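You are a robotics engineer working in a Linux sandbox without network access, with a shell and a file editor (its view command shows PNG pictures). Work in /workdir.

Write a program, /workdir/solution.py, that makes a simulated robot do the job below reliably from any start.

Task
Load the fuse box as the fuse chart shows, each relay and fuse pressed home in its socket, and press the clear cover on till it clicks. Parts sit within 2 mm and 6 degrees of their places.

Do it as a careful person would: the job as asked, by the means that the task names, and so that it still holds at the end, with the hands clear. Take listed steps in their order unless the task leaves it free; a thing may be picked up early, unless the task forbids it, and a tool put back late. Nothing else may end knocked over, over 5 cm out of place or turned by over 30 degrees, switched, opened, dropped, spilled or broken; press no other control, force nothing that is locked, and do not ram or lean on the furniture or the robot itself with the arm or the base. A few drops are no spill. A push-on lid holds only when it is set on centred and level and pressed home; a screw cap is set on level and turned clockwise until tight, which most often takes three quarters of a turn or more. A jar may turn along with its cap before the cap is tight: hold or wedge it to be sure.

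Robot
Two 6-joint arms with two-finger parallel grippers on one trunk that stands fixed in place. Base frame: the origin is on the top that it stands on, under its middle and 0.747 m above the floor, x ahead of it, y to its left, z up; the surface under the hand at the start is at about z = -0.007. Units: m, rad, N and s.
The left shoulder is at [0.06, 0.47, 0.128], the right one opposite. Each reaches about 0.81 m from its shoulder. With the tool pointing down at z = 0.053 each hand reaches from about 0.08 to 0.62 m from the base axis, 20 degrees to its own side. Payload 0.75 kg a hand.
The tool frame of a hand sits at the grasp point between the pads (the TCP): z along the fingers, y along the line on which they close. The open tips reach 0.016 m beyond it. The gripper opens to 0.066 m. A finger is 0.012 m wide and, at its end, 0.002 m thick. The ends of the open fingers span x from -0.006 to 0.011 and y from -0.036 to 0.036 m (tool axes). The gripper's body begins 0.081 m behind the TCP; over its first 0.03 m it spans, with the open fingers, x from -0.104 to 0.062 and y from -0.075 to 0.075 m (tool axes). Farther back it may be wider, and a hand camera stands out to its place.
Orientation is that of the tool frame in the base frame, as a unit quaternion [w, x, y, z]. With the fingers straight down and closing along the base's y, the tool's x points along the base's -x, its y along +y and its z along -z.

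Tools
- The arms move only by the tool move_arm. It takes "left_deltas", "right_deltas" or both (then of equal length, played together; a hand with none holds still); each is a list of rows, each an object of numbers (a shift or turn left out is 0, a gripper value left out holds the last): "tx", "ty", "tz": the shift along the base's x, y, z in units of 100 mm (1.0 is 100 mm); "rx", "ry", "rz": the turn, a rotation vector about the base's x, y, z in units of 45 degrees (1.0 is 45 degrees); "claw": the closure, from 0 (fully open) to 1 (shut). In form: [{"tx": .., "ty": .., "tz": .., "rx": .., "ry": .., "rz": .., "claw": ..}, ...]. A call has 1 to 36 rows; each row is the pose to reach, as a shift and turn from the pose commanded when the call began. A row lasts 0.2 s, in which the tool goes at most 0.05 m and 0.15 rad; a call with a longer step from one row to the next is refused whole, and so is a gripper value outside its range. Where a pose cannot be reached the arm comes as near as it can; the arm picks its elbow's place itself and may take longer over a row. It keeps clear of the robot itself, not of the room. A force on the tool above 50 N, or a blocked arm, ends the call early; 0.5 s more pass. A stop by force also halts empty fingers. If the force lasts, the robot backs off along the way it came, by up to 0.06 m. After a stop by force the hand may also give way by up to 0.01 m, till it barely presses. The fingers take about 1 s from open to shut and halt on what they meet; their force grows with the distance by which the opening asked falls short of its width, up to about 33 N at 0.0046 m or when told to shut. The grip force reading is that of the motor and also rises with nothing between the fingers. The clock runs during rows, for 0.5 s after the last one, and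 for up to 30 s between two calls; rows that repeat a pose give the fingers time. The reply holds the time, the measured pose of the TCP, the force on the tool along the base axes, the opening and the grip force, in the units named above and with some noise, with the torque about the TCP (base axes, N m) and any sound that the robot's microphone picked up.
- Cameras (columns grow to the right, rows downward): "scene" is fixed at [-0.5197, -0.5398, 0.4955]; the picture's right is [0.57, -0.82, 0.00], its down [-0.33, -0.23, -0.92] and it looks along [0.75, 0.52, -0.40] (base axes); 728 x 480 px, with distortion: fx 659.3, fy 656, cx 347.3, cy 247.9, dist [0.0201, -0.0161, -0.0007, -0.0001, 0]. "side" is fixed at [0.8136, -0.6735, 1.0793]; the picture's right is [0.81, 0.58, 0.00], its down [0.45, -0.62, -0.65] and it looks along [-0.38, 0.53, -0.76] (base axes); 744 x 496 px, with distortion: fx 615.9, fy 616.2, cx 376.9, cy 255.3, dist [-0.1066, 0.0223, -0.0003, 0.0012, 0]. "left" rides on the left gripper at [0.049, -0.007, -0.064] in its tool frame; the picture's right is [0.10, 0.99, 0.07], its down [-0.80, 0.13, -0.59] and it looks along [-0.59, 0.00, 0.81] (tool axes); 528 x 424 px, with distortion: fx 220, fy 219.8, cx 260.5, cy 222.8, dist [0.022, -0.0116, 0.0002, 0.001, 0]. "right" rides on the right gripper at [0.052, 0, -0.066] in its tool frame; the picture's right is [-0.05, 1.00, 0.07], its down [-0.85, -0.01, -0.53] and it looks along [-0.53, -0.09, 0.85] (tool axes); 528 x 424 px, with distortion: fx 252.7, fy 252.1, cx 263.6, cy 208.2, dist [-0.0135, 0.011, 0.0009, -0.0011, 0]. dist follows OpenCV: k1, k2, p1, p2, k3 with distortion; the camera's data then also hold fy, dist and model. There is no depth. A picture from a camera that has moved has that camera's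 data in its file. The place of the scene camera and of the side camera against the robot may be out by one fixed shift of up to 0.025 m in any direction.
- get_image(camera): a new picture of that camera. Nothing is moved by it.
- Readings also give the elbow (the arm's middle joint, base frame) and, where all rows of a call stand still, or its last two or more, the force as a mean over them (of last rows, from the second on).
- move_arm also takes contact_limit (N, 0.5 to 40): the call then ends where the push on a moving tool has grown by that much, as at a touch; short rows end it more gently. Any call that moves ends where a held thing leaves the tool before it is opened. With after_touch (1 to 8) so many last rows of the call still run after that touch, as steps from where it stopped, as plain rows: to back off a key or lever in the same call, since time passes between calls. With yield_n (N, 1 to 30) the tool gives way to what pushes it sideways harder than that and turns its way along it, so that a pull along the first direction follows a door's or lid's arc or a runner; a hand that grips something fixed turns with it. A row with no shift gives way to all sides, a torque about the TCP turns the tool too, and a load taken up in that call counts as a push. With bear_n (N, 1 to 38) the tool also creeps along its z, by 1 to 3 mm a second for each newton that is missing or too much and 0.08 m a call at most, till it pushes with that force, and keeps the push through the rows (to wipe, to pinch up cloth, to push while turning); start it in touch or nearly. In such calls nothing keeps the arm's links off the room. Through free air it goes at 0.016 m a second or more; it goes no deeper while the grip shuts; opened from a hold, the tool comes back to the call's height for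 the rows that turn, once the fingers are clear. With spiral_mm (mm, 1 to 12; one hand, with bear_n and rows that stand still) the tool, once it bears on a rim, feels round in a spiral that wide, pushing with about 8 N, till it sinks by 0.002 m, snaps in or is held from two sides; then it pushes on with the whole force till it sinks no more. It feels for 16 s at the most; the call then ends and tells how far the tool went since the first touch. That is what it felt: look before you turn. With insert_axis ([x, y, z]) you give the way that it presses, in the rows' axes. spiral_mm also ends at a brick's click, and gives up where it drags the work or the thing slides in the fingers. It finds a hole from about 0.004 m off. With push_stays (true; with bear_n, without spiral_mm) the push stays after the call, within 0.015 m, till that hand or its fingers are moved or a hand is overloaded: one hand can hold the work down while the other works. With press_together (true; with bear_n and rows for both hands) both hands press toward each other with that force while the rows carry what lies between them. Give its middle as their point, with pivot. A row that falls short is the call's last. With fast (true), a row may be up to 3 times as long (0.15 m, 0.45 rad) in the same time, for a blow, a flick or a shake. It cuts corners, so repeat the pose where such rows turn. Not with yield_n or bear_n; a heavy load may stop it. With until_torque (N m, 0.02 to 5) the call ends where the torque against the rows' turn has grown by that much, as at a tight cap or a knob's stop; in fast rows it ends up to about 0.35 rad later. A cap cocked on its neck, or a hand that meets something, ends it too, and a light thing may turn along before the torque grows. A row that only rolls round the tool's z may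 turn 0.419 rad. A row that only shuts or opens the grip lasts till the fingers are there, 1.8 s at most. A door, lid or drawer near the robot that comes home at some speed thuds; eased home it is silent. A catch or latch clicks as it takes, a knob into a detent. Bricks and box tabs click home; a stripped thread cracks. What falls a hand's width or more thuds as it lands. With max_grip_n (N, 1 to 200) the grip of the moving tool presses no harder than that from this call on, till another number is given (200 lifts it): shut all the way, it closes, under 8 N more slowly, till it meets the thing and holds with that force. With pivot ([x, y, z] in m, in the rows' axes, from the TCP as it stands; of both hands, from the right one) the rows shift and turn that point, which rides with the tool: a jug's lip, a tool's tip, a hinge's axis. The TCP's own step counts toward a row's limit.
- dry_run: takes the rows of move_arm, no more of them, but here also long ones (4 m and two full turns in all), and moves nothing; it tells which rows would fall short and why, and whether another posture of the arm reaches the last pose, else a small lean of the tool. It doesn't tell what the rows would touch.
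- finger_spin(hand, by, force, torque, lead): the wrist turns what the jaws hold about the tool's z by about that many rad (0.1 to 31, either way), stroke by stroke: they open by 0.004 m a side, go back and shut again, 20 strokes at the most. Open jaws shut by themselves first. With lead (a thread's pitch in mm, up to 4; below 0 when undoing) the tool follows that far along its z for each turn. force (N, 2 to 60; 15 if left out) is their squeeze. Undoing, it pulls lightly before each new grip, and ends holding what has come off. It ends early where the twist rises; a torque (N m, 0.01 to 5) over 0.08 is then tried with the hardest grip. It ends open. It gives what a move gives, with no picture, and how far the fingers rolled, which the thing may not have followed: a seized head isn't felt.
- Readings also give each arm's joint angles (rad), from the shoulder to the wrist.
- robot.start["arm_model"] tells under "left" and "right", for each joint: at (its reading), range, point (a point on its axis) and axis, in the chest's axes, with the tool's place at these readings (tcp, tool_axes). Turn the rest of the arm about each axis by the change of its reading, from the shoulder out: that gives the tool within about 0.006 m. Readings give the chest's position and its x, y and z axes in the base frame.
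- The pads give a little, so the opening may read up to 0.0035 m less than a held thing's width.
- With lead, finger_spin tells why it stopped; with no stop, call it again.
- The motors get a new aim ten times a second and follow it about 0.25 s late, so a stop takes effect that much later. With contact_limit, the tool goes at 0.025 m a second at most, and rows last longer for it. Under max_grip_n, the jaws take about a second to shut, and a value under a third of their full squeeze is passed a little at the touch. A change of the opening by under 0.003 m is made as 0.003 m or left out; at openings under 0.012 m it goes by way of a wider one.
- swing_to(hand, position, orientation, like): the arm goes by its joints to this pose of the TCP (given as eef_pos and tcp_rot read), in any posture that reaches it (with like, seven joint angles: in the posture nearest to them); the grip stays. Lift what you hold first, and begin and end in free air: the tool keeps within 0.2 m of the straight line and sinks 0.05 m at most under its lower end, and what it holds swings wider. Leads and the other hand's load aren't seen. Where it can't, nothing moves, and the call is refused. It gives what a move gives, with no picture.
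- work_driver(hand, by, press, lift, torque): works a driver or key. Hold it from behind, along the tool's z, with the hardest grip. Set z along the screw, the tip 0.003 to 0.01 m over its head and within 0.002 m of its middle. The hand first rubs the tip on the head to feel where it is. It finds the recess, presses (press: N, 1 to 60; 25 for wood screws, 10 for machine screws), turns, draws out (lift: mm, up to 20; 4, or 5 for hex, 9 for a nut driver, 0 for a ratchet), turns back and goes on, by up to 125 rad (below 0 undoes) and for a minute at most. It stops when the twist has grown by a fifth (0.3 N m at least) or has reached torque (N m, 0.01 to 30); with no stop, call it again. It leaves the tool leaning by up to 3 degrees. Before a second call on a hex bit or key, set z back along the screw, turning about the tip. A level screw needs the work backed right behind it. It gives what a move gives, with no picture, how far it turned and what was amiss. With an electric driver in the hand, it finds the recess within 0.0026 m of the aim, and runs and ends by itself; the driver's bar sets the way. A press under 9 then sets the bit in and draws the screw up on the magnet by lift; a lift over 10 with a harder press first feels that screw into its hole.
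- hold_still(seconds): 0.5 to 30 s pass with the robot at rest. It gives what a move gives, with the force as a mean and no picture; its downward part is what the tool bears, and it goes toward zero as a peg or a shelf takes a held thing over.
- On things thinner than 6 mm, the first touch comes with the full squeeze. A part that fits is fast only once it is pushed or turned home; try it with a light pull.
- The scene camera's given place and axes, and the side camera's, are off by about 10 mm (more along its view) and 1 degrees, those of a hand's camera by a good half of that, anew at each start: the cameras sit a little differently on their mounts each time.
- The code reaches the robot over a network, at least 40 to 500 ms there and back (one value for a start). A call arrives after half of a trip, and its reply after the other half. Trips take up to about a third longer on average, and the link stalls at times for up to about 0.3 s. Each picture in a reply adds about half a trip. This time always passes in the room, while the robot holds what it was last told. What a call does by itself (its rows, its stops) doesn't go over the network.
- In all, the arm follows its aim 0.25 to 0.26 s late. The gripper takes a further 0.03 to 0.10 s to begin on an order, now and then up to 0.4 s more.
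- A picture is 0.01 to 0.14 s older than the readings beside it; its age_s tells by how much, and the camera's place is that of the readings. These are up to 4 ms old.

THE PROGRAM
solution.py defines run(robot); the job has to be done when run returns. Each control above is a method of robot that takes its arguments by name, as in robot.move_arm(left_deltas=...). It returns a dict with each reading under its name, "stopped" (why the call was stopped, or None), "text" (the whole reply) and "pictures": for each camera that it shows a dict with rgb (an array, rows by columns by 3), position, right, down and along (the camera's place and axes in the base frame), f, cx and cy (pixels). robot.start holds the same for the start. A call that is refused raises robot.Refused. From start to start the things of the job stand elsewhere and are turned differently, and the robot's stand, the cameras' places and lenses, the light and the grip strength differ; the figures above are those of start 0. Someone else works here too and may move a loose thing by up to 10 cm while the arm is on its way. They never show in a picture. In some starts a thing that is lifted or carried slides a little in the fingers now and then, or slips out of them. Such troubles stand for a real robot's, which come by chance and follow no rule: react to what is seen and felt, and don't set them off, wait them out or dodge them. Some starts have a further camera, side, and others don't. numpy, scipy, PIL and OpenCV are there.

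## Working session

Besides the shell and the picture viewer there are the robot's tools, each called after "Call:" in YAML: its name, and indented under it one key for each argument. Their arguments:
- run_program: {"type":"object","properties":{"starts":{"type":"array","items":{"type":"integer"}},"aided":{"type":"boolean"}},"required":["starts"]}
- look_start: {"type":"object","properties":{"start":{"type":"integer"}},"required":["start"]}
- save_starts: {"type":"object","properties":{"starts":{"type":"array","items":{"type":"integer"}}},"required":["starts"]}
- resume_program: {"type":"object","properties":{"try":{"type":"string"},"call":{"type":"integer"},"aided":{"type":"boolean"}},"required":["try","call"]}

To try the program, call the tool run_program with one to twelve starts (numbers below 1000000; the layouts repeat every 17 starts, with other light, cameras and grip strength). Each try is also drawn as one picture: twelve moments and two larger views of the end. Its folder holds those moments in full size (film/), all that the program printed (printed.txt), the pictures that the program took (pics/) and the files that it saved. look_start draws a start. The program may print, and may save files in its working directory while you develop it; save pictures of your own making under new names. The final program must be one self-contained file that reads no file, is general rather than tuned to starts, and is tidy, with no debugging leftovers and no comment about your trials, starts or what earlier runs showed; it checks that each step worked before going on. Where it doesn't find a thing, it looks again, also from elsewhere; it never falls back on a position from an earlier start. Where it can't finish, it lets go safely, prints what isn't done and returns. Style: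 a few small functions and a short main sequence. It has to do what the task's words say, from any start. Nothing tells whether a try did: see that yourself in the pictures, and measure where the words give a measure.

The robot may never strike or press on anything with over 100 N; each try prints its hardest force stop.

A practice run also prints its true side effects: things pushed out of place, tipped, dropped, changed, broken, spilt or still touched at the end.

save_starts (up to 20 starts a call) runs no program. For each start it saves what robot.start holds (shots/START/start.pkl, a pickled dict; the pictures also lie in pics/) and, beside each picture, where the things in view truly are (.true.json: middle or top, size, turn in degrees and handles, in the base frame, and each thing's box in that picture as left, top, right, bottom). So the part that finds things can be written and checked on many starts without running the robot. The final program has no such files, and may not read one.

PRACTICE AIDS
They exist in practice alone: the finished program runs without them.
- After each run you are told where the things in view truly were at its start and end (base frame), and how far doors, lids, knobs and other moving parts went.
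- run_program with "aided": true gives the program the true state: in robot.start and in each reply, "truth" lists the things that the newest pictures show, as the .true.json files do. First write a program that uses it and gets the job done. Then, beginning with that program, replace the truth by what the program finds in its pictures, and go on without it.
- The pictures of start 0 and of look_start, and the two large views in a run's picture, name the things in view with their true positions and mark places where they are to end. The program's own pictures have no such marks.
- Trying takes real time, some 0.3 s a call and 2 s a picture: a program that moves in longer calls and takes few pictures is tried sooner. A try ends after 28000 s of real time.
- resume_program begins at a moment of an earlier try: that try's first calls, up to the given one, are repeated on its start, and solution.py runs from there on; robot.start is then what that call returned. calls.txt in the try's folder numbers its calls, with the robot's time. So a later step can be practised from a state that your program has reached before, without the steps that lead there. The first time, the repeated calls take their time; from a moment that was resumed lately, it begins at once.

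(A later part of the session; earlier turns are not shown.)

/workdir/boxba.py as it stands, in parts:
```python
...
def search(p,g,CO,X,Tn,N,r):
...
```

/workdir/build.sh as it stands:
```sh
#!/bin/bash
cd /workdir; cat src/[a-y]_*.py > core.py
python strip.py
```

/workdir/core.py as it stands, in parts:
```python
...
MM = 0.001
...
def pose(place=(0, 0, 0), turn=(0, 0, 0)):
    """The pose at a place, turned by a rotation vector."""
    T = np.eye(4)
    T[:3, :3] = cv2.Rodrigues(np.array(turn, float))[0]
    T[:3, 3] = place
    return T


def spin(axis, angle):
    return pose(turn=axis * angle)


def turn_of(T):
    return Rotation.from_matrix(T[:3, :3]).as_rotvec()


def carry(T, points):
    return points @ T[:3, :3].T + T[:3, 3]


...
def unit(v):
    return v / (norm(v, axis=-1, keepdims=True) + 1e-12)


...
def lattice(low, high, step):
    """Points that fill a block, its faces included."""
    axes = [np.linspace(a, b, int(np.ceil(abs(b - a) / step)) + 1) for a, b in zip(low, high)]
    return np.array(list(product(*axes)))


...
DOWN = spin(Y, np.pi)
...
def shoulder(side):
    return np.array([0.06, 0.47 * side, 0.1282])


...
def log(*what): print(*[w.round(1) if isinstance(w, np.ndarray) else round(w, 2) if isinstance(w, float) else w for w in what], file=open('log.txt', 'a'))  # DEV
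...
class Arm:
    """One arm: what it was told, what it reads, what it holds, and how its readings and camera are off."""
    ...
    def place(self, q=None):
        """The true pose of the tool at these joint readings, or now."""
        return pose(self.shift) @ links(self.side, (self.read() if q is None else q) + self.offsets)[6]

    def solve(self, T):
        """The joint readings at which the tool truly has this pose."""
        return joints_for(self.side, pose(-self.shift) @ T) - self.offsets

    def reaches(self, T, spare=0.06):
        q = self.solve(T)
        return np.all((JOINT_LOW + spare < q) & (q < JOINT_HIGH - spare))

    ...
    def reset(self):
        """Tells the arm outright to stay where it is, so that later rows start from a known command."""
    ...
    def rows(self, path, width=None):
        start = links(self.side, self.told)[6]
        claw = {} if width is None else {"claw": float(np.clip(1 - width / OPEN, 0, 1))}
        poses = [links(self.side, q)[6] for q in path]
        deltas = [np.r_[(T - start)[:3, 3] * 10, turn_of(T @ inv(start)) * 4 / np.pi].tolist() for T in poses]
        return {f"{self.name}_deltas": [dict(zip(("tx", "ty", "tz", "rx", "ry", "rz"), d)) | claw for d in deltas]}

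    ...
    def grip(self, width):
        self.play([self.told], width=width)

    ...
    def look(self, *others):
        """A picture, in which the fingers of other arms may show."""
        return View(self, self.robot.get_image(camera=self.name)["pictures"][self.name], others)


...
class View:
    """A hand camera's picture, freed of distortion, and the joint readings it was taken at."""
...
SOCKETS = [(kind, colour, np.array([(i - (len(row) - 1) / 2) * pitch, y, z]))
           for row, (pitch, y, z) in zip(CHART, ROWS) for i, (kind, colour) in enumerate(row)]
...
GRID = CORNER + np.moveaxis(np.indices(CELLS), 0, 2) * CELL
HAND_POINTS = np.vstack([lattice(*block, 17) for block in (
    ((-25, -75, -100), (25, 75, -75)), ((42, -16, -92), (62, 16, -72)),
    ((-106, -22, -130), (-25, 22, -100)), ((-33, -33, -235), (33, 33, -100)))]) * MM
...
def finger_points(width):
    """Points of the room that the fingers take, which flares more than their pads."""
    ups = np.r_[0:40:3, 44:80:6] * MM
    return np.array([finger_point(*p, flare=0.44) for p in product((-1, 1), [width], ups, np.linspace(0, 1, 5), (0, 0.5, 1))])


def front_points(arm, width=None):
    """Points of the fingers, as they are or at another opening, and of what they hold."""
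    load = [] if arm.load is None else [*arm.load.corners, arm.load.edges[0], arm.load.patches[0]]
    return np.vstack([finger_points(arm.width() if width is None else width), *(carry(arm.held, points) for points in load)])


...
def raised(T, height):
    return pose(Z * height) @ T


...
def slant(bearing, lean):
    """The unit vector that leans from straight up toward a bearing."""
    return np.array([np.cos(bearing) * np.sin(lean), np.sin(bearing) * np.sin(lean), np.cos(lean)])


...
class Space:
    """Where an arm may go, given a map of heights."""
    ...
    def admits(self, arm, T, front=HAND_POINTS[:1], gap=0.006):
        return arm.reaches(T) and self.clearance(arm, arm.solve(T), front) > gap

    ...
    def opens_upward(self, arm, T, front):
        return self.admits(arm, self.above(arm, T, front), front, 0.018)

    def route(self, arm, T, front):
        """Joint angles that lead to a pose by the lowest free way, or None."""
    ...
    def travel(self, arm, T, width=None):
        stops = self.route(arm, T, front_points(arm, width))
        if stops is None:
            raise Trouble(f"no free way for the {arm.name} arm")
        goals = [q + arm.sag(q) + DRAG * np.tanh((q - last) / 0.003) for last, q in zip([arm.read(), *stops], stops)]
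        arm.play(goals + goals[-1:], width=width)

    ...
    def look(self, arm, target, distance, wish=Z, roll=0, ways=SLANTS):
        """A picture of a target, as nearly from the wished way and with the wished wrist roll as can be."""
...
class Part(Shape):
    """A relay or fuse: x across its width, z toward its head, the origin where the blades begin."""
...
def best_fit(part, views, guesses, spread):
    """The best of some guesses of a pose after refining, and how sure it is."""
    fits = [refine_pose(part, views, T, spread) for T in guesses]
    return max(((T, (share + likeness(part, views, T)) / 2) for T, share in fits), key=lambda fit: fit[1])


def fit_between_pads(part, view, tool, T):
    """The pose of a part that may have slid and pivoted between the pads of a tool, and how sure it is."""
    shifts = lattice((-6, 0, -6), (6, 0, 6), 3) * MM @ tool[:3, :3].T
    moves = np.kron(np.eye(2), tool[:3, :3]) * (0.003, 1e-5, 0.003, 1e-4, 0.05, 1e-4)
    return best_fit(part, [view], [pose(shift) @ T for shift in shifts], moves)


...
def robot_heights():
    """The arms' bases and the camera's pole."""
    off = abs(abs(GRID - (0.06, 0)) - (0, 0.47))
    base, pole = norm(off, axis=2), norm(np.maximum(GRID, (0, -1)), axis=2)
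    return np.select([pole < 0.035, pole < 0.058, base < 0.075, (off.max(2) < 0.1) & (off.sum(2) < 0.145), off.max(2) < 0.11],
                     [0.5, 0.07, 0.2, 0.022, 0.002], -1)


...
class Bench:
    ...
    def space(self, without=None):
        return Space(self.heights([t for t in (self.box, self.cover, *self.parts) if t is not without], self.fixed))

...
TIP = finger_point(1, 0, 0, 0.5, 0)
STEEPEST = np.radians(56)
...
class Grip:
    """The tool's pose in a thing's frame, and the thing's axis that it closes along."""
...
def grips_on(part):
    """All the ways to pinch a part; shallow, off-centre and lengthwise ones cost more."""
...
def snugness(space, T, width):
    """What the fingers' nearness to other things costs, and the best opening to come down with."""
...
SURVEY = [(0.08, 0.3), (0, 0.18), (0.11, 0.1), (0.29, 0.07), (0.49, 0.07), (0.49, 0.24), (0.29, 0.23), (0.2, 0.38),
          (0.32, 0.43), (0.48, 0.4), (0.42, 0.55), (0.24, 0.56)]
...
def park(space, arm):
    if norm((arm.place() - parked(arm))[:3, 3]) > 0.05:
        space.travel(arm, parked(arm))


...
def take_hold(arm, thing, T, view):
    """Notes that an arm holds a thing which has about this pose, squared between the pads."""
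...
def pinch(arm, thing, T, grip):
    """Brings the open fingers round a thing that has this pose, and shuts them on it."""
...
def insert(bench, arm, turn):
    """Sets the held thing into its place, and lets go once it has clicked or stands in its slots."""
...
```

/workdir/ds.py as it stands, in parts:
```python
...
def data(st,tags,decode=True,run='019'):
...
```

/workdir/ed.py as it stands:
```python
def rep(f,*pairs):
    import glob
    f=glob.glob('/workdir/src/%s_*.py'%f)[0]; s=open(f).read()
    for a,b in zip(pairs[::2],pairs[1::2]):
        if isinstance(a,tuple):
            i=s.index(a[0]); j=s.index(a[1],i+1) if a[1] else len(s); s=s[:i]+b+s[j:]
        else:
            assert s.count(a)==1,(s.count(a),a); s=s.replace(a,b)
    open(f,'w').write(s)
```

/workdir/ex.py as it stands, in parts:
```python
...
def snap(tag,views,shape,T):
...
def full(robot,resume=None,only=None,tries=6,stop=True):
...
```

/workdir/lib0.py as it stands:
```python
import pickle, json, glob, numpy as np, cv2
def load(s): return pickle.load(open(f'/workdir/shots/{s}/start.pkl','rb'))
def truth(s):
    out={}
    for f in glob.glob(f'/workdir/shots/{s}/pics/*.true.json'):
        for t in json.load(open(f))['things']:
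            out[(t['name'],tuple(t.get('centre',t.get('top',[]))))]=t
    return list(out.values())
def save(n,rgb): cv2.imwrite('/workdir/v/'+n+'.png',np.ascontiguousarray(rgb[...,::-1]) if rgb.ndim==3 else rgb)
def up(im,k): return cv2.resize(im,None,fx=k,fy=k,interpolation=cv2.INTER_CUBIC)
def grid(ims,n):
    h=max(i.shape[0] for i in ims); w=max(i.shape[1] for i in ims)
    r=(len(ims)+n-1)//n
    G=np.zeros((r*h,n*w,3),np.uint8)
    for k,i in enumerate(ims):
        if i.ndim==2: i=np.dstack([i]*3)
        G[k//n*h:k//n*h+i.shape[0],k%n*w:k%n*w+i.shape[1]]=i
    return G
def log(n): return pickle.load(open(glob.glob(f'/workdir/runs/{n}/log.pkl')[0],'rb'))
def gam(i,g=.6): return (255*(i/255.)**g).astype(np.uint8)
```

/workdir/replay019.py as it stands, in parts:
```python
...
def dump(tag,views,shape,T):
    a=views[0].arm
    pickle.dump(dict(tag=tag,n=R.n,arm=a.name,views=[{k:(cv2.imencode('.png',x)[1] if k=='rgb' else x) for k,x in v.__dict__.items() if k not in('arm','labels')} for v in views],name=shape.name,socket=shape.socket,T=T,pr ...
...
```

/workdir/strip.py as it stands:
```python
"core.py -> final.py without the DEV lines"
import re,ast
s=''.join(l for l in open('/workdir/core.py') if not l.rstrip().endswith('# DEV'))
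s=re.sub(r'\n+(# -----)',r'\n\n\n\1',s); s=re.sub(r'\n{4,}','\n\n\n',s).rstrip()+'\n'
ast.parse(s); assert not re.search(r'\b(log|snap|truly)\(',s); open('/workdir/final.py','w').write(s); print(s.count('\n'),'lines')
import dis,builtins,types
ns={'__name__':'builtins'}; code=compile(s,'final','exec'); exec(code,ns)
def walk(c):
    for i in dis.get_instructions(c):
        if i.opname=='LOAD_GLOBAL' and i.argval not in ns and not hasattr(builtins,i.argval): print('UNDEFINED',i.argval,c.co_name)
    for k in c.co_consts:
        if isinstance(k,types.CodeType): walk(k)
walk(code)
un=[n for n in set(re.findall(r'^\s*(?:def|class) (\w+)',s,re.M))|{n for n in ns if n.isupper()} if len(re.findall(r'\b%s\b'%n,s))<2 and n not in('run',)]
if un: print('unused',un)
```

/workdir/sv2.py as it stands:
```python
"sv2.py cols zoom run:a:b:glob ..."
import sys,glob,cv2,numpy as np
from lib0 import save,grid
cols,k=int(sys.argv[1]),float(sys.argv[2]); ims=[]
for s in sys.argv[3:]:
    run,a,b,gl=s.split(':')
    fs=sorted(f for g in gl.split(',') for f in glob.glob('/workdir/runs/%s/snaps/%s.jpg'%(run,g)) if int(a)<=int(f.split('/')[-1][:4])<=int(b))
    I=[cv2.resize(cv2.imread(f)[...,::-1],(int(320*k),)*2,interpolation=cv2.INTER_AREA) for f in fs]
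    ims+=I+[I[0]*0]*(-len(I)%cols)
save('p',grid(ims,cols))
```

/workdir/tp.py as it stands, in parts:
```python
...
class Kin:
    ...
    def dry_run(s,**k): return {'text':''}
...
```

View /workdir/v/p.png

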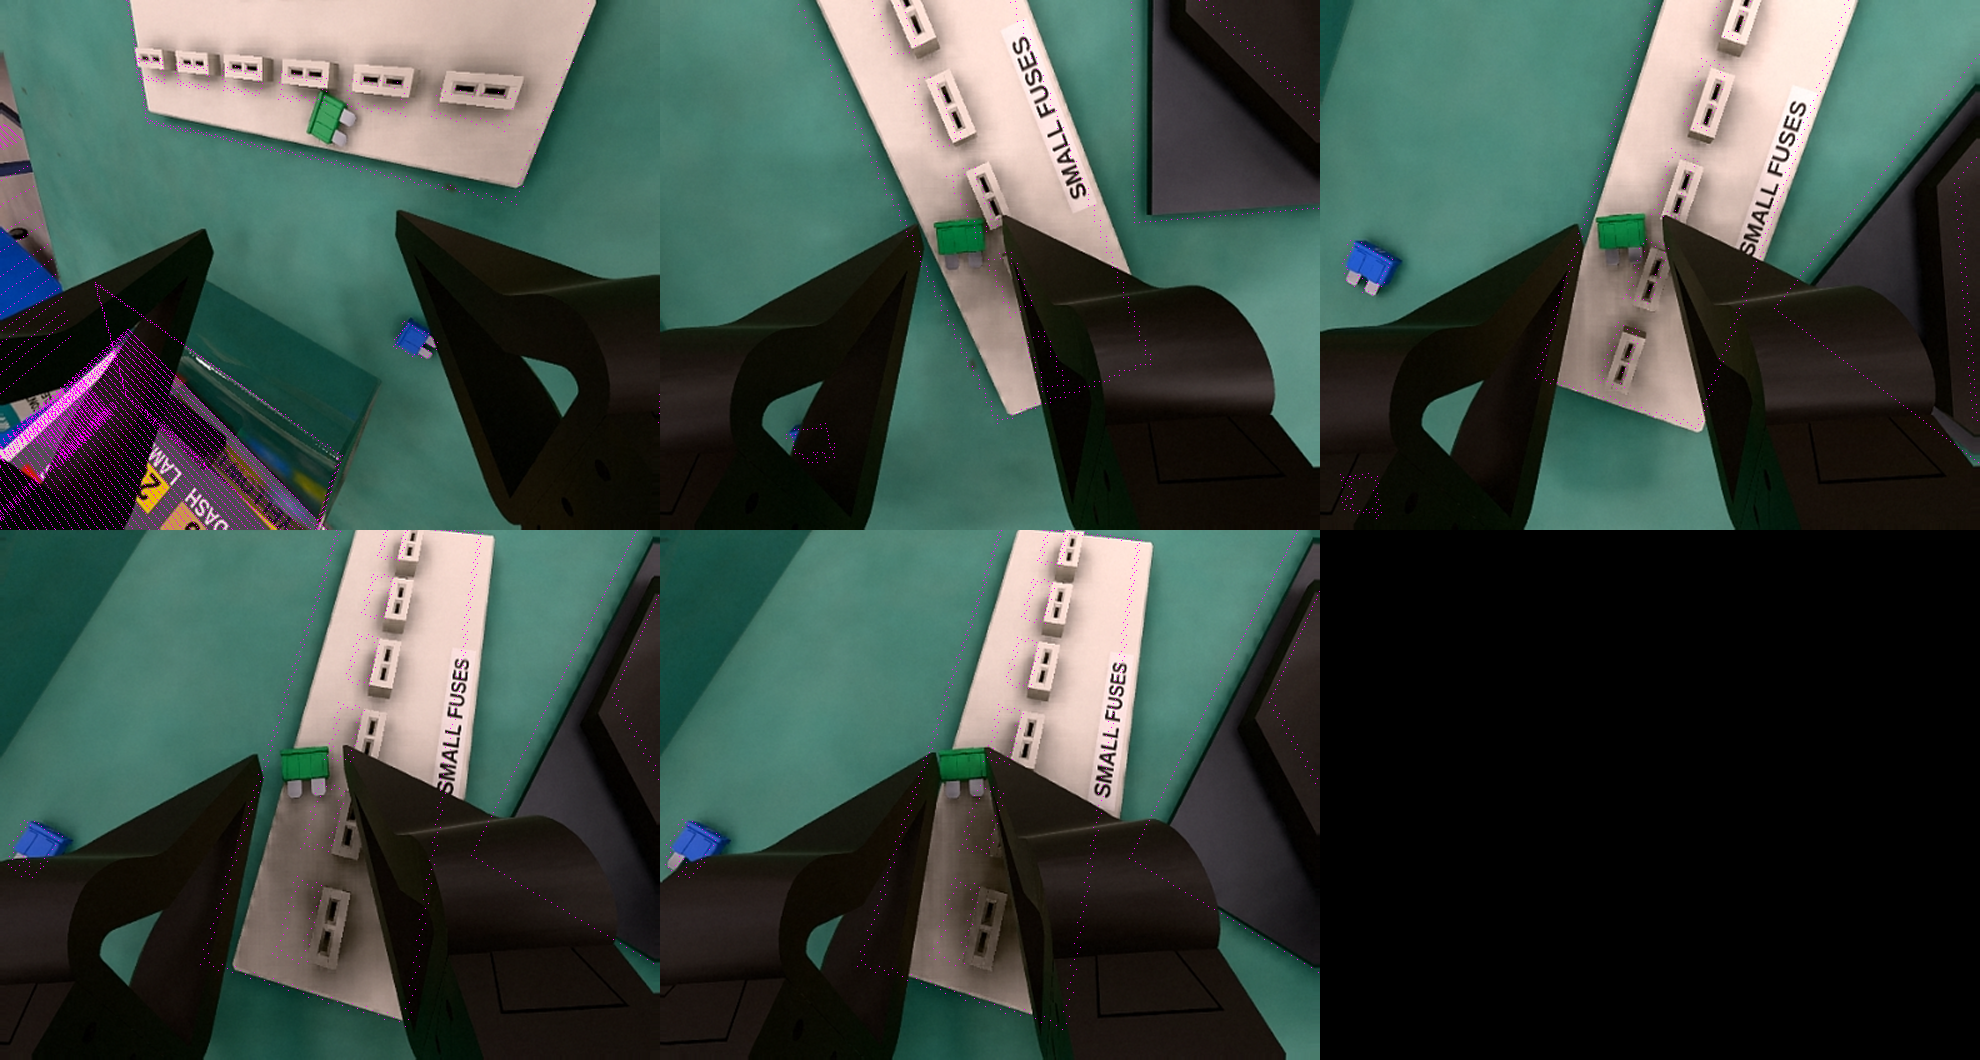

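```bash
cd /workdir && export OMP_NUM_THREADS=1 && cat > a.py <<'E'
from dev import *
import collections,glob,re
def area(part,T,axis):
    half=part.size/2*(1-np.eye(3)[axis]); P=part.centre+lattice(-half*.95,half*.95,.0005)
    x,_,z=carry(inv(T),P).T; up=TIP[2]-z
    return np.mean((up>0)&(abs(x-TIP[0])<5*MM+.2*up))*part.size.prod()/part.size[axis]/MM**2
p=Part(*SOCKETS[11],.93)
for ax,k in ((0,1),(2,1),(1,2),(0,2)):
  print('axis',ax,'from',k)
  for lean in (0,10,20,30,40,50):
    G=[g for g in grips_on(p) if g.axis==ax and abs(-g.T[k,2]-np.cos(np.radians(lean)))<1e-6][:9]
    print(lean,[round(area(p,g.T,ax)) for g in G])
C=collections.Counter()
for f in sorted(glob.glob('/workdir/runs/03*/log.txt')):
    for l in open(f):
        m=re.match(r'(\w.*?) ([\d.]+) call (\d+)',l)
        if m: nm=m[1]
        if l.startswith('  grip') and 'small' in nm: g=l.split(); C[(g[3],round(float(g[6])-(0,1.5,5)[int(g[3])]),round(float(g[8])/10)*10)]+=1
print(sorted(C.items()))
E
python a.py
cat > mk.py <<'E'
"hand-over data set with the taker's own first picture"
from dev import *
import glob
def view(d,A):
    v=View.__new__(View); v.__dict__.update(d); v.rgb=cv2.imdecode(d['rgb'],1); v.arm=A[d['hand']]; v.labels=None; return v
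out=[]
for d in sorted(glob.glob('runs/03*')):
    S=sorted(glob.glob(d+'/s[0-9]*.pkl'))
    if not S or not glob.glob(d+'/data.pkl'): continue
    b=pickle.load(open(S[0],'rb')); A={a.name:a for a in b.arms}
    for a in b.arms: a.last_seen=None; a.load=None; a.reply=None
    f=open(d+'/data.pkl','rb'); L=[]
    try:
        while 1: L.append(pickle.load(f))
    except EOFError: pass
    logs=[l for l in open(d+'/log.txt') if l.startswith('  taken')]
    for l,i in zip(logs,[i for i,s in enumerate(L) if s['tag']=='taken']):
        s,both,first,hold=L[i],L[i-1],L[min(i+1,len(L)-1)],L[min(i+2,len(L)-1)]
        if first['tag']!='first' or hold['tag']!='hold': continue
        p=[p for p in b.parts if np.allclose(p.socket,s['socket'])][0]
        v0,v1,v2,v3=[view(x['views'][0],A) for x in (both,s,first,hold)]
        out.append(dict(id='%s@%d'%(d.split('start')[1],s['n']),v0=v0,v1=v1,v2=v2,v3=v3,T=both['T'],fit=s['T'],held=first['held'],held3=hold['held'],p=p,log=l,truth=hold['truth'],G=hold['G']))
pickle.dump(out,open('/tmp/taken2.pkl','wb')); print(len(out))
E
python mk.py
```

```text
axis 0 from 1
0 [48, 34, 34, 37, 27, 27, 27, 20, 20]
10 [37, 22, 34, 27, 15, 24, 17, 9, 16]
20 [30, 14, 36, 19, 8, 26, 10, 3, 16]
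30 [17, 12, 16, 8, 5, 8, 3, 1, 3]
40 [16, 11, 17, 8, 5, 8, 2, 1, 2]
50 [17, 11, 19, 8, 5, 9, 2, 1, 2]
axis 2 from 1
0 [48, 39, 39, 38, 31, 31, 28, 23, 23]
10 [39, 23, 42, 28, 14, 32, 17, 7, 22]
20 [32, 16, 47, 20, 7, 36, 11, 2, 25]
30 [26, 12, 43, 16, 5, 31, 8, 2, 20]
40 [24, 11, 41, 14, 5, 29, 7, 1, 19]
50 [27, 13, 44, 16, 6, 31, 8, 2, 20]
axis 1 from 2
0 [105, 82, 82, 73, 58, 58, 43, 34, 34]
10 [95, 64, 85, 60, 40, 56, 32, 19, 33]
20 [89, 47, 93, 54, 26, 61, 25, 6, 34]
30 [87, 33, 101, 49, 13, 66, 19, 1, 36]
40 [88, 32, 112, 47, 9, 72, 18, 0, 37]
50 [93, 37, 123, 47, 9, 74, 18, 0, 33]
axis 0 from 2
0 [41, 41, 41, 30, 30, 30, 18, 18, 18]
10 [38, 38, 38, 26, 26, 26, 14, 14, 14]
20 [38, 35, 38, 24, 23, 24, 11, 11, 11]
30 [20, 23, 13, 9, 11, 5, 3, 3, 1]
40 [17, 19, 11, 8, 9, 5, 2, 2, 1]
50 [16, 17, 11, 8, 8, 5, 2, 2, 1]
[(('0', 0, 10), 10), (('0', 0, 20), 51), (('0', 0, 30), 13), (('0', 0, 40), 12), (('0', 0, 50), 3), (('0', 0, 60), 2), (('0', 1, 0), 6), (('0', 1, 10), 3), (('0', 2, 20), 2), (('0', 2, 40), 2), (('0', 2, 50), 1), (('0', 3, 40), 1), (('0', 4, 30), 1), (('0', 4, 40), 1), (('1', 0, 30), 1), (('2', 0, 20), 4)]
197
```

```bash
cd /workdir && export OMP_NUM_THREADS=1 && cat > b.py <<'E'
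from dev import *
import re
D=pickle.load(open('/tmp/taken2.pkl','rb')); R=[]
for d in D:
    p,v1,v2,v3=d['p'],d['v1'],d['v2'],d['v3']; a=v2.arm
    x=[float(t) for t in re.findall(r'-?\d+\.\d*',d['log'])]; sure,dd=x[0],np.array(x[1:4])
    used=sure>.33 and norm(dd)>1
    held0=d['held']@pose(-dd*MM) if used else d['held']
    T3=a.place(v3.q)@held0; c=Z*(p.size[2]-p.blade)/2
    e=min((carry(inv(T3)@d['G'],np.array(t['centre']))-c for t in d['truth']),key=norm)*1e3
    later=(inv(d['held'])@d['held3'])[:3,3]*1e3
    tool=a.place(v2.q); g=tool@held0
    TB,sB=fit_between_pads(p,v2,tool,g)
    shifts = lattice((-6, 0, -6), (6, 0, 6), 3) * MM @ tool[:3, :3].T
    moves = np.kron(np.eye(2), tool[:3, :3]) * (0.003, 3e-4, 0.003, 1e-4, 0.05, 1e-4)
    TC,sC=best_fit(p,[v1,v2],[pose(s)@g for s in shifts],moves)
    f=lambda T:(inv(g)@T)[:3,3]*1e3
    near=lambda v,T:best_fit(p,[v],[T],(.0005,)*3+(.01,)*3)[1]
    R.append(dict(id=d['id'],name=p.name,e=e-later,sure=sure,A=dd,sB=sB,B=f(TB),sC=sC,C=f(TC),own=(near(v2,g),near(v2,g@pose(dd*MM))),giv=(near(v1,d['fit']@pose(-dd*MM)),near(v1,d['fit']))))
pickle.dump(R,open('/tmp/R.pkl','wb'))
r1=lambda v:' '.join('%.0f'%x for x in v)
for r in R:
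    if 2.6<norm(r['e'])<20 or norm(r['A'])>1.3 or norm(r['C'])>2: print(r['id'],r['name'][:10],'true',r1(r['e']) if norm(r['e'])<20 else '-','| A %.2f'%r['sure'],r1(r['A']),'| own %.2f'%r['sB'],r1(r['B']),'| both %.2f'%r['sC'],r1(r['C']),'| %.2f %.2f / %.2f %.2f'%(*r['own'],*r['giv']))
E
python b.py
```

```text
18@209 black powe true 2 -1 1 | A 0.57 1 -0 -1 | own 0.54 0 0 0 | both 0.47 0 0 -0 | 0.55 0.48 / 0.57 0.60
18@430 yellow lar true 1 -1 0 | A 0.53 0 0 -1 | own 0.46 -0 0 -1 | both 0.46 -0 -0 1 | 0.44 0.41 / 0.56 0.51
18@564 red large  true 2 -1 -1 | A 0.42 0 -0 -0 | own 0.41 0 -0 -3 | both 0.38 0 -0 0 | 0.23 0.27 / 0.41 0.41
18@749 blue small true -0 -0 -3 | A 0.51 0 0 1 | own 0.36 -2 -0 2 | both 0.43 -1 0 -1 | 0.26 0.26 / 0.42 0.50
18@958 red small  true 1 -1 -1 | A 0.50 -1 -0 -3 | own 0.35 -1 -0 -3 | both 0.41 -1 0 -0 | 0.19 0.34 / 0.44 0.50
19@447 yellow lar true 0 -0 -1 | A 0.68 1 -0 1 | own 0.50 0 0 2 | both 0.58 0 -0 0 | 0.44 0.48 / 0.70 0.70
19@1058 red small  true 2 -0 -5 | A 0.50 -0 -0 -4 | own 0.36 6 0 4 | both 0.34 -0 0 -4 | 0.08 0.12 / 0.10 0.44
20@505 yellow lar true -1 -0 -0 | A 0.70 -1 -0 -1 | own 0.45 -5 0 5 | both 0.53 -1 0 -1 | 0.28 0.44 / 0.69 0.66
20@726 red small  true - | A 0.53 -0 0 -4 | own 0.36 -2 0 -2 | both 0.39 -1 0 -4 | 0.15 0.10 / 0.31 0.56
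20@898 red small  true - | A 0.53 -0 0 -2 | own 0.37 -5 0 -2 | both 0.45 -1 0 -3 | 0.14 0.10 / 0.47 0.52
20@1174 blue small true -2 0 -4 | A 0.40 -0 -0 -9 | own 0.25 -3 -0 -7 | both 0.37 -1 -0 -5 | 0.01 0.07 / 0.14 0.35
20@1346 tan small  true -3 -1 1 | A 0.39 -0 0 1 | own 0.28 -2 -0 3 | both 0.32 -0 -0 1 | 0.14 0.32 / 0.42 0.36
24@332 grey micro true 0 2 -2 | A 0.61 0 -0 -0 | own 0.44 -1 0 2 | both 0.51 1 -0 -0 | 0.31 0.34 / 0.61 0.62
24@378 black powe true -0 2 -3 | A 0.57 0 -0 -0 | own 0.58 1 0 -2 | both 0.53 0 0 -2 | 0.54 0.49 / 0.58 0.59
24@518 blue large true 0 2 -2 | A 0.47 0 0 -1 | own 0.52 -3 0 6 | both 0.40 1 0 -1 | 0.38 0.43 / 0.47 0.47
24@610 red large  true -0 2 -2 | A 0.54 0 0 2 | own 0.47 1 0 -2 | both 0.47 1 0 -0 | 0.45 0.27 / 0.52 0.54
24@833 blue small true 0 1 2 | A 0.50 -5 0 2 | own 0.41 -4 0 3 | both 0.39 1 0 3 | 0.39 0.24 / -0.01 0.48
24@886 blue small true -1 -0 -0 | A 0.41 2 0 -1 | own 0.26 1 0 -2 | both 0.39 1 0 -1 | 0.35 0.11 / 0.41 0.40
24@1006 yellow sma true -1 -1 -1 | A 0.51 1 -0 -1 | own 0.33 3 -0 6 | both 0.44 0 -0 -1 | 0.27 0.38 / 0.50 0.50
25@792 tan small  true -1 -1 -3 | A 0.53 -1 0 -1 | own 0.31 1 0 3 | both 0.48 -1 -0 -2 | 0.37 0.26 / 0.51 0.52
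40@319 black powe true -0 0 1 | A 0.60 0 -0 1 | own 0.54 -1 -0 0 | both 0.59 -0 -0 1 | 0.53 0.58 / 0.61 0.62
40@768 green smal true 1 0 -1 | A 0.56 -1 0 2 | own 0.36 -0 0 3 | both 0.44 -1 0 1 | 0.20 0.23 / 0.54 0.53
40@979 red small  true 1 -0 -0 | A 0.44 -1 0 1 | own 0.29 2 0 -1 | both 0.35 -1 0 0 | 0.31 0.34 / 0.47 0.43
26@481 yellow lar true 1 -0 1 | A 0.65 -0 -0 -1 | own 0.48 -0 0 -0 | both 0.55 -1 0 -0 | 0.45 0.43 / 0.59 0.66
26@782 green smal true -1 -0 0 | A 0.32 -1 0 7 | own 0.34 -1 -0 0 | both 0.27 0 0 2 | 0.24 0.12 / 0.15 0.27
26@883 tan small  true -6 -0 1 | A 0.41 -6 -0 1 | own 0.32 -1 0 -4 | both 0.37 -1 -0 0 | 0.27 0.00 / 0.41 0.39
26@928 yellow sma true 1 0 -1 | A 0.38 -5 0 -0 | own 0.35 -0 -0 2 | both 0.39 -0 -0 -1 | 0.22 0.00 / 0.37 0.38
26@1022 yellow sma true 1 1 -0 | A 0.43 1 -0 -1 | own 0.31 1 -0 2 | both 0.38 0 -0 -1 | 0.16 0.19 / 0.35 0.42
27@138 grey micro true 1 0 -0 | A 0.38 1 -0 -5 | own 0.51 -0 0 -1 | both 0.44 0 0 1 | 0.29 0.37 / 0.46 0.35
27@521 green larg true -0 1 0 | A 0.46 0 -7 -1 | own 0.44 0 2 6 | both 0.49 0 1 0 | 0.34 0.12 / 0.56 0.46
27@585 green larg true -1 -0 0 | A 0.42 -2 -0 1 | own 0.33 -2 0 -1 | both 0.38 -2 0 1 | 0.29 0.21 / 0.41 0.40
27@693 red small  true 2 -1 -0 | A 0.38 1 0 1 | own 0.39 4 0 -2 | both 0.37 1 -0 2 | 0.25 0.23 / 0.31 0.38
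27@765 green smal true 2 0 -0 | A 0.33 1 -0 -2 | own 0.35 0 0 -4 | both 0.33 1 0 -0 | 0.17 0.31 / 0.25 0.32
27@960 red small  true - | A 0.52 -1 -0 -1 | own 0.26 1 -0 -3 | both 0.37 -1 0 1 | 0.25 0.18 / 0.48 0.48
28@549 red large  true -3 0 -1 | A 0.60 -0 0 -0 | own 0.45 -2 0 -3 | both 0.43 -1 0 0 | 0.25 0.25 / 0.60 0.64
28@617 red small  true -2 -2 2 | A 0.65 0 -0 -0 | own 0.29 0 -0 1 | both 0.51 0 -0 -1 | 0.30 0.33 / 0.64 0.63
28@708 blue small true -3 -2 -7 | A 0.25 4 -0 -6 | own 0.39 -0 -0 -9 | both 0.50 -1 -0 -8 | 0.11 0.15 / 0.01 0.28
28@853 yellow sma true -3 1 1 | A 0.53 -2 -0 0 | own 0.28 -4 -0 -0 | both 0.42 -2 0 -0 | 0.02 0.17 / 0.50 0.53
31@293 black powe true 0 0 -3 | A 0.69 -0 0 -1 | own 0.58 1 0 -4 | both 0.60 -0 0 -1 | 0.48 0.47 / 0.62 0.68
31@359 orange lar true 1 1 -1 | A 0.63 1 0 2 | own 0.40 1 0 -2 | both 0.54 1 0 1 | 0.34 0.41 / 0.57 0.64
31@423 yellow lar true 0 0 -2 | A 0.47 1 0 1 | own 0.48 -2 0 6 | both 0.44 1 0 -0 | 0.39 0.36 / 0.47 0.42
31@518 green larg true -1 1 -4 | A 0.69 0 0 -1 | own 0.40 1 0 -3 | both 0.54 0 -0 -2 | 0.36 0.35 / 0.65 0.68
31@883 blue small true -2 -0 -3 | A 0.51 -0 0 -0 | own 0.30 6 -0 6 | both 0.41 -1 0 0 | 0.31 0.26 / 0.48 0.47
32@111 black powe true 2 -1 -2 | A 0.69 -0 0 0 | own 0.61 2 0 -3 | both 0.57 -1 0 -2 | 0.54 0.51 / 0.69 0.70
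32@604 red large  true -0 -1 -1 | A 0.55 -0 -0 3 | own 0.34 -1 -0 -1 | both 0.48 -0 -0 1 | 0.46 0.34 / 0.48 0.51
32@720 green smal true -1 -1 -2 | A 0.48 -1 0 -2 | own 0.41 0 0 -2 | both 0.41 -0 0 -1 | 0.32 0.27 / 0.36 0.44
33@153 grey micro true 2 -2 0 | A 0.70 1 0 0 | own 0.52 3 -0 2 | both 0.45 1 0 -0 | 0.10 0.36 / 0.65 0.64
33@726 green smal true 2 -0 -6 | A 0.40 -0 0 -2 | own 0.48 4 0 -1 | both 0.38 1 0 -3 | 0.12 0.08 / 0.24 0.42
33@772 blue small true -1 0 -1 | A 0.59 -2 -0 0 | own 0.49 -5 0 4 | both 0.50 -2 0 -1 | 0.12 0.33 / 0.55 0.57
33@823 tan small  true 1 -1 -3 | A 0.45 -0 0 -0 | own 0.48 2 -0 0 | both 0.43 0 0 -1 | 0.08 0.07 / 0.47 0.46
33@921 red small  true - | A 0.58 -1 -0 -4 | own 0.44 9 -0 3 | both 0.49 1 -0 -4 | 0.18 0.14 / 0.28 0.56
35@130 black powe true 1 -1 1 | A 0.40 -1 -0 -2 | own 0.63 0 0 1 | both 0.49 -1 0 0 | 0.64 0.54 / 0.38 0.40
35@233 black powe true 1 -0 -2 | A 0.68 -0 0 0 | own 0.65 2 0 -2 | both 0.55 -0 0 -3 | 0.51 0.47 / 0.69 0.71
35@397 orange lar true -1 -0 0 | A 0.73 -1 -0 -2 | own 0.46 -0 -0 0 | both 0.55 -2 0 -1 | 0.44 0.32 / 0.67 0.70
35@484 blue large true 1 -0 3 | A 0.52 0 -0 1 | own 0.38 3 -0 -4 | both 0.45 1 0 1 | 0.19 0.25 / 0.47 0.48
35@569 red large  true -1 -1 -2 | A 0.73 -0 0 -1 | own 0.49 -1 0 0 | both 0.55 -2 0 -2 | 0.45 0.47 / 0.70 0.70
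35@658 red small  true 0 0 -1 | A 0.42 -0 4 0 | own 0.51 -0 -1 4 | both 0.54 -1 0 -1 | 0.47 -0.01 / 0.54 0.46
35@972 red small  true 2 0 -3 | A 0.26 5 0 8 | own 0.20 0 0 3 | both 0.22 1 0 6 | 0.22 0.07 / 0.00 0.23
```

```bash
cd /workdir && export OMP_NUM_THREADS=1 && cat > a.py <<'E'
from ed import rep
rep('e',("def fit_between_pads","def rides_along"),'''def fit_between_pads(arm, views):
    """Where in the tool's frame a part is that may have slid and pivoted between the pads, and how sure that is."""
    tool = arm.place()
    guesses = [tool @ pose(shift) @ arm.held for shift in lattice((-6, 0, -6), (6, 0, 6), 3) * MM]
    T, sure = best_fit(arm.load, views, guesses, np.kron(np.eye(2), tool[:3, :3]) * (0.003, 3e-4, 0.003, 1e-4, 0.05, 1e-4))
    return inv(tool) @ T, sure


''')
rep('h',"    bias = inv(T) @ fit_between_pads(part, giver.last_seen, T @ grip.T, T)[0]\n","",
("    guess, view = taker.place() @ taker.held @ bias","\n\ndef hand_over"),'''    taker.last_seen = taker.look(giver)
    held, sure = fit_between_pads(taker, [giver.look(taker), taker.last_seen])
    D = inv(taker.held) @ held; log('  taken', sure, D[:3, 3] * 1e3, np.degrees(norm(turn_of(D)))); snap('taken', [taker.last_seen], part, taker.place() @ held)  # DEV
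    if sure > 0.3 and norm((held - taker.held)[:3, 3]) > 1.8 * MM:
        taker.held = held
''',
"that hand lets go and sees how it then sits","that hand lets go, and both see how it then sits",
("def survey(","def find_box"),'''def survey(space, arm, wish=Z):
    """Pictures of the arm's half of the table, as far as there is room to take them."""
    views = []
    for x, y in SURVEY:
        with suppress(Trouble):
            views.append(space.look(arm, np.array([x, y * arm.side, 0]), 0.27, wish))
    return views


''',
"    pinch(arm, thing, now, grip)\n    take_hold(arm, thing, now, None if hidden","    bench.stale = True\n    pinch(arm, thing, now, grip)\n    bench.stale = False\n    take_hold(arm, thing, now, None if hidden")
rep('f',('def robot_heights():','class Cover'),'')
rep('d',("def unseen_heights","class Space"),'''def robot_heights():
    """The arms' bases and the pole, which leans back from between them."""
    off = abs(abs(GRID - (0.06, 0)) - (0, 0.47))
    base, pole = norm(off, axis=2), norm(np.maximum(GRID, (0, -1)), axis=2)
    return np.select([pole < 0.035, pole < 0.058, base < 0.075, (off.max(2) < 0.1) & (off.sum(2) < 0.145), off.max(2) < 0.11],
                     [0.5, 0.07, 0.2, 0.022, 0.002], -1)


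def unseen_heights():
    """What has to be reckoned with before the table has been looked over."""
    return np.maximum(0.09 + np.clip((norm(GRID, axis=2) - 0.57) * 1.8, 0, 0.22), robot_heights())


''',
('        """Whether there is a way through these poses','        stops += [arm.solve(T)'),'''        """Whether there is a way through these poses on which the arm also keeps clear of its own base and the pole."""
        stops, hand = self.route(arm, poses[0], front_points(arm, width)), carry(poses[-1], np.vstack([HAND_POINTS, TIP]))
        near = [foot for foot in (shoulder(arm.side) * (1, 1, -1), -0.05 * Z) if norm((hand - foot)[:, :2], axis=1).min() < 0.18]
        if stops is None or not near:
            return stops is not None
        nearer = pose(0.008 * unit(near[0] - poses[-1][:3, 3])) @ poses[-1]
''')
rep('g','''@lru_cache
def grips_on''','''def pad_overlap(part, T, axis):
    """The area of a part's side that a pad covers, given the tool's pose in the part's frame."""
    x, _, z = carry(inv(T), part.centre + SIDE[:, np.roll(range(3), axis)] * part.size).T
    return np.mean((z < TIP[2]) & (abs(x - TIP[0]) < 5 * MM + 0.2 * (TIP[2] - z))) * part.size.prod() / part.size[axis]


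@lru_cache
def grips_on''',
"            grips.append(Grip(T, part.size[axis] + closing[2] * part.blade, cost, axis))\n    return grips","            grips.append(Grip(T, part.size[axis] + closing[2] * part.blade, cost, axis))\n    return [grip for grip in grips if pad_overlap(part, grip.T, grip.axis) > 12.5 * MM**2]",
"HAND_TREE = KDTree(HAND_POINTS)\n","HAND_TREE = KDTree(HAND_POINTS)\nSIDE = lattice((0, -0.475, -0.475), (0, 0.475, 0.475), 0.05)\n")
E
python a.py && ./build.sh
cat > solution.py <<'E'
import sys; sys.path.insert(0,'/workdir')
from ex import *
import re
def run(robot):
    A=[Arm(robot,h) for h in ('left','right')]; A[0].other,A[1].other=A[1],A[0]
    for a in A: a.reset()
    sp=Space(unseen_heights()); park(sp,A[0]); a=A[1]
    sp.travel(a,pose((.14,-.12,.12))@spin(Z,1.3)@DOWN,.03)
    for az in (-20,-80):
      for lean in (0,25,45):
        out=[]
        for roll in (0,90,180,270):
            u=slant(np.radians(az),np.pi/2); R=spin(np.cross(Z,u),np.radians(lean))@spin(Z,np.radians(az+roll))@DOWN@pose(-TIP)
            rs=np.arange(.2,.035,-.005); Ts=[pose(u*r-Z*.005)@R for r in rs]
            if not all(a.reaches(T,0) for T in Ts[10:]): out.append('--'); continue
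            ok=[i for i,T in enumerate(Ts) if a.reaches(T,0)]
            t=robot.dry_run(**a.rows([a.solve(Ts[i]) for i in ok]))['text']
            if az==-20 and lean==0 and roll==90: print(t[:400])
            m=re.search(r'rows? (\d+)',t) if 'fall short' in t else None
            out.append(round(rs[ok[int(m[1])-1]]*1e3) if m else 'ok')
        print(az,lean,out)
E
```

```text
1763 lines
```

Call:
run_program:
  starts: [35]
  aided: true

```text
start 35: the program ran to its end; ended at 9 s after 27 calls; force stops 0; side effects: none; picture: runs/033_start35/film.png
truly, at the start (base frame, m): fuse box middle [0.269, -0.03, 0.017], turned -81.0 degrees; power relay middle [0.187, 0.103, 0.007], turned -59.0 degrees; micro relay middle [0.441, 0.146, 0.004], turned -162.0 degrees; power relay middle [0.227, 0.342, 0.007], turned -135.0 degrees; micro relay middle [0.348, 0.209, 0.013], turned 120.0 degrees; power relay middle [0.454, 0.009, 0.007], turned 43.0 degrees; large blade fuse middle [0.317, 0.334, 0.01], turned -30.0 degrees; large blade fuse middle [0.221, 0.184, 0.01], turned -81.0 degrees; large blade fuse middle [0.186, 0.249, 0.005], turned -99.0 degrees; large blade fuse middle [0.317, 0.132, 0.01], turned 128.0 degrees; large blade fuse middle [0.414, 0.247, 0.001], turned 26.0 degrees; small blade fuse middle [0.077, -0.335, -0.001], turned -101.0 degrees; small blade fuse middle [0.24, -0.357, 0.009], turned 2.0 degrees; small blade fuse middle [0.313, -0.272, -0.001], turned 9.0 degrees; small blade fuse middle [0.37, -0.054, -0.001], turned -162.0 degrees; small blade fuse middle [0.261, -0.191, -0.001], turned -51.0 degrees
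truly, at the end (base frame, m): fuse box middle [0.269, -0.03, 0.017], turned -81.0 degrees; power relay middle [0.187, 0.103, 0.007], turned -59.0 degrees; micro relay middle [0.441, 0.146, 0.004], turned -162.0 degrees; power relay middle [0.227, 0.342, 0.007], turned -135.0 degrees; micro relay middle [0.348, 0.209, 0.013], turned 120.0 degrees; power relay middle [0.454, 0.009, 0.007], turned 43.0 degrees; large blade fuse middle [0.317, 0.334, 0.01], turned -30.0 degrees; large blade fuse middle [0.221, 0.184, 0.01], turned -81.0 degrees; large blade fuse middle [0.186, 0.249, 0.005], turned -99.0 degrees; large blade fuse middle [0.317, 0.132, 0.01], turned 128.0 degrees; large blade fuse middle [0.414, 0.247, 0.001], turned 26.0 degrees; small blade fuse middle [0.077, -0.335, -0.001], turned -101.0 degrees; small blade fuse middle [0.313, -0.272, -0.001], turned 9.0 degrees; small blade fuse middle [0.37, -0.054, -0.001], turned -162.0 degrees; small blade fuse middle [0.261, -0.191, -0.001], turned -51.0 degrees; small blade fuse middle [0.453, -0.163, -0.001], turned 116.0 degrees
right hand would fall short: row 20, 21, 22, 23, 24, 25, 26, 27, 28, 29, 30, 31, 32, 33 (row 20: the arm would meet the robot's body; short by 0.004 m and 0.0 rad; no clear posture reaches the last pose from here)
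-20 0 [85, 105, 125, 105]
-20 25 [40, 65, 50, 200]
-20 45 ['ok', 55, 'ok', 200]
-80 0 ['--', 105, 130, 105]
-80 25 [40, 65, 65, 65]
-80 45 [200, 55, 200, 200]
```

```bash
cd /workdir && export OMP_NUM_THREADS=1 && sed -i 's/pole < 0.058/pole < 0.05/' src/d_room.py && ./build.sh && ls runs/032_start35/s1*.pkl | tr '\n' ' '; cat > solution.py <<'E'
import sys; sys.path.insert(0,'/workdir')
from ex import *
def run(robot): full(robot,resume='/workdir/runs/032_start35/s1370.pkl',tries=5,stop=True)
E
```

```text
1763 lines
runs/032_start35/s1168.pkl runs/032_start35/s1222.pkl runs/032_start35/s1278.pkl runs/032_start35/s1324.pkl runs/032_start35/s1369.pkl runs/032_start35/s1370.pkl runs/032_start35/s151.pkl 
```

Call:
resume_program:
  try: "032_start35"
  call: 1370
  aided: true

```text
start 35: the program ran to its end; ended at 1800 s after 136 calls; force stops 0; side effects: none; picture: runs/034_start35/film.png
truly, at the start (base frame, m): fuse box middle [0.269, -0.03, 0.017], turned -81.0 degrees; power relay middle [0.187, 0.103, 0.007], turned -59.0 degrees; micro relay middle [0.441, 0.146, 0.004], turned -162.0 degrees; power relay middle [0.227, 0.342, 0.007], turned -135.0 degrees; micro relay middle [0.348, 0.209, 0.013], turned 120.0 degrees; power relay middle [0.454, 0.009, 0.007], turned 43.0 degrees; large blade fuse middle [0.317, 0.334, 0.01], turned -30.0 degrees; large blade fuse middle [0.221, 0.184, 0.01], turned -81.0 degrees; large blade fuse middle [0.186, 0.249, 0.005], turned -99.0 degrees; large blade fuse middle [0.317, 0.132, 0.01], turned 128.0 degrees; large blade fuse middle [0.414, 0.247, 0.001], turned 26.0 degrees; small blade fuse middle [0.077, -0.335, -0.001], turned -101.0 degrees; small blade fuse middle [0.24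, -0.357, 0.009], turned 2.0 degrees; small blade fuse middle [0.313, -0.272, -0.001], turned 9.0 degrees; small blade fuse middle [0.37, -0.054, -0.001], turned -162.0 degrees; small blade fuse middle [0.261, -0.191, -0.001], turned -51.0 degrees
truly, at the end (base frame, m): fuse box middle [0.268, -0.03, 0.017], turned -81.0 degrees; power relay middle [0.308, -0.024, 0.045], turned -81.0 degrees; micro relay middle [0.314, -0.06, 0.045], turned -81.0 degrees; power relay middle [0.32, -0.096, 0.046], turned -81.0 degrees; micro relay middle [0.303, 0.013, 0.045], turned -81.0 degrees; power relay middle [0.297, 0.048, 0.046], turned -81.0 degrees; large blade fuse middle [0.256, 0.042, 0.042], turned -81.0 degrees; large blade fuse middle [0.262, 0.006, 0.042], turned -81.0 degrees; large blade fuse middle [0.268, -0.03, 0.042], turned -81.0 degrees; large blade fuse middle [0.274, -0.066, 0.042], turned -81.0 degrees; large blade fuse middle [0.279, -0.102, 0.042], turned -81.0 degrees; small blade fuse middle [0.219, 0.038, 0.035], turned 99.0 degrees; small blade fuse middle [0.055, -0.018, -0.001], turned 41.0 degrees; small blade fuse middle [0.228, -0.021, 0.035], turned -81.0 degrees; small blade fuse middle [0.233, -0.05, 0.035], turned 99.0 degrees; small blade fuse middle [0.238, -0.08, 0.036], turned -81.0 degrees
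A step failed: the green small fuse cannot be gripped where it lies
A step failed: the green small fuse cannot be gripped where it lies
A step failed: the green small fuse cannot be gripped where it lies
A step failed: the green small fuse cannot be gripped where it lies
A step failed: the green small fuse cannot be gripped where it lies
Not done: green small fuse, cover
time 1799.8
```

```bash
cd /workdir && export OMP_NUM_THREADS=1 && grep -v hone runs/034_start35/log.txt | uniq -c | head -12 | cut -c1-120; cat > a.py <<'E'
from dev import *
import glob,collections
b=pickle.load(open(sorted(glob.glob('runs/034_start35/s1*.pkl'))[0],'rb')); p=b.parts[11]; print(p.T,carry(p.T,p.centre))
r=norm(GRID,axis=2); b.fixed[(r>.05)&(r<.06)&(GRID[...,0]>0)]=b.table
sp=b.space(p); C=collections.Counter(); O=[]
for g in grips_on(p):
    T=p.T@g.T
    if -T[2,2]>np.cos(STEEPEST):
        for a in b.arms:
            k='reach' if not a.reaches(T) else 'clear' if not sp.admits(a,T) else 'up' if not sp.opens_upward(a,raised(T,.01),finger_points(g.width+.011)) else 'ok'
            C[a.name,g.axis,k]+=1
            if k in('ok','up') and g.cost%5<.5 or g.cost%5>4.5 and k in('ok','up'): O.append((a.name[0],g.axis,k,int(np.degrees(np.arcsin(-T[:2,2]@unit(T[:2,3])))),int(snugness(sp,T,g.width)[0])))
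print(C); print(sorted(set(o for o in O if o[3]>10)))
E
python a.py; python sv2.py 4 1 034_start35:0:1390:'*'
```

```text
      1 green small fuse 1719.7 call 1370
      1   examine 0.6 [-0.3  0.5  2. ] [ -0.  100.   -0.1] z 1.82
      1   examine 0.59 [-0.3  0.5  0.7] [ 7.3 88.6 45.7] z 3.25
      1   examine 0.58 [-0.4  0.4  1.8] [ -0.2 100.   -0. ] z 1.64
     15 dry
      1   TROUBLE the green small fuse cannot be gripped where it lies
      1 green small fuse 1732.6 call 1397
      1   examine 0.61 [-0.   0.1  0. ] [ -0. 100.   0.] z 1.67
      1   examine 0.59 [ 0.   0.1 -0.2] [ -0. 100.   0.] z 1.49
      1   examine 0.54 [-0.1  0.1 -0.2] [ -0. 100.  -0.] z 1.4
     15 dry
      1   TROUBLE the green small fuse cannot be gripped where it lies
[[ 0.7649  0.0002  0.6442  0.0528]
 [ 0.6442  0.0001 -0.7649 -0.0164]
 [-0.0002  1.     -0.0001 -0.0005]
 [ 0.      0.      0.      1.    ]] [ 0.0565 -0.0209 -0.0005]
Counter({('right', 2, 'clear'): 273, ('left', 2, 'clear'): 246, ('right', 0, 'clear'): 179, ('left', 0, 'clear'): 178, ('left', 2, 'reach'): 27, ('left', 0, 'reach'): 16, ('right', 0, 'ok'): 15, ('left', 2, 'up'): 13, ('right', 2, 'up'): 13, ('right', 0, 'reach'): 4, ('left', 0, 'up'): 4})
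[('l', 0, 'up', 27, 3), ('l', 0, 'up', 31, 3), ('l', 2, 'up', 25, 78), ('l', 2, 'up', 28, 78), ('r', 0, 'ok', 27, 3), ('r', 0, 'ok', 31, 3), ('r', 0, 'ok', 35, 3), ('r', 0, 'ok', 39, 3), ('r', 0, 'ok', 40, 3), ('r', 0, 'ok', 43, 3), ('r', 0, 'ok', 47, 3), ('r', 2, 'up', 25, 78), ('r', 2, 'up', 28, 78)]
```

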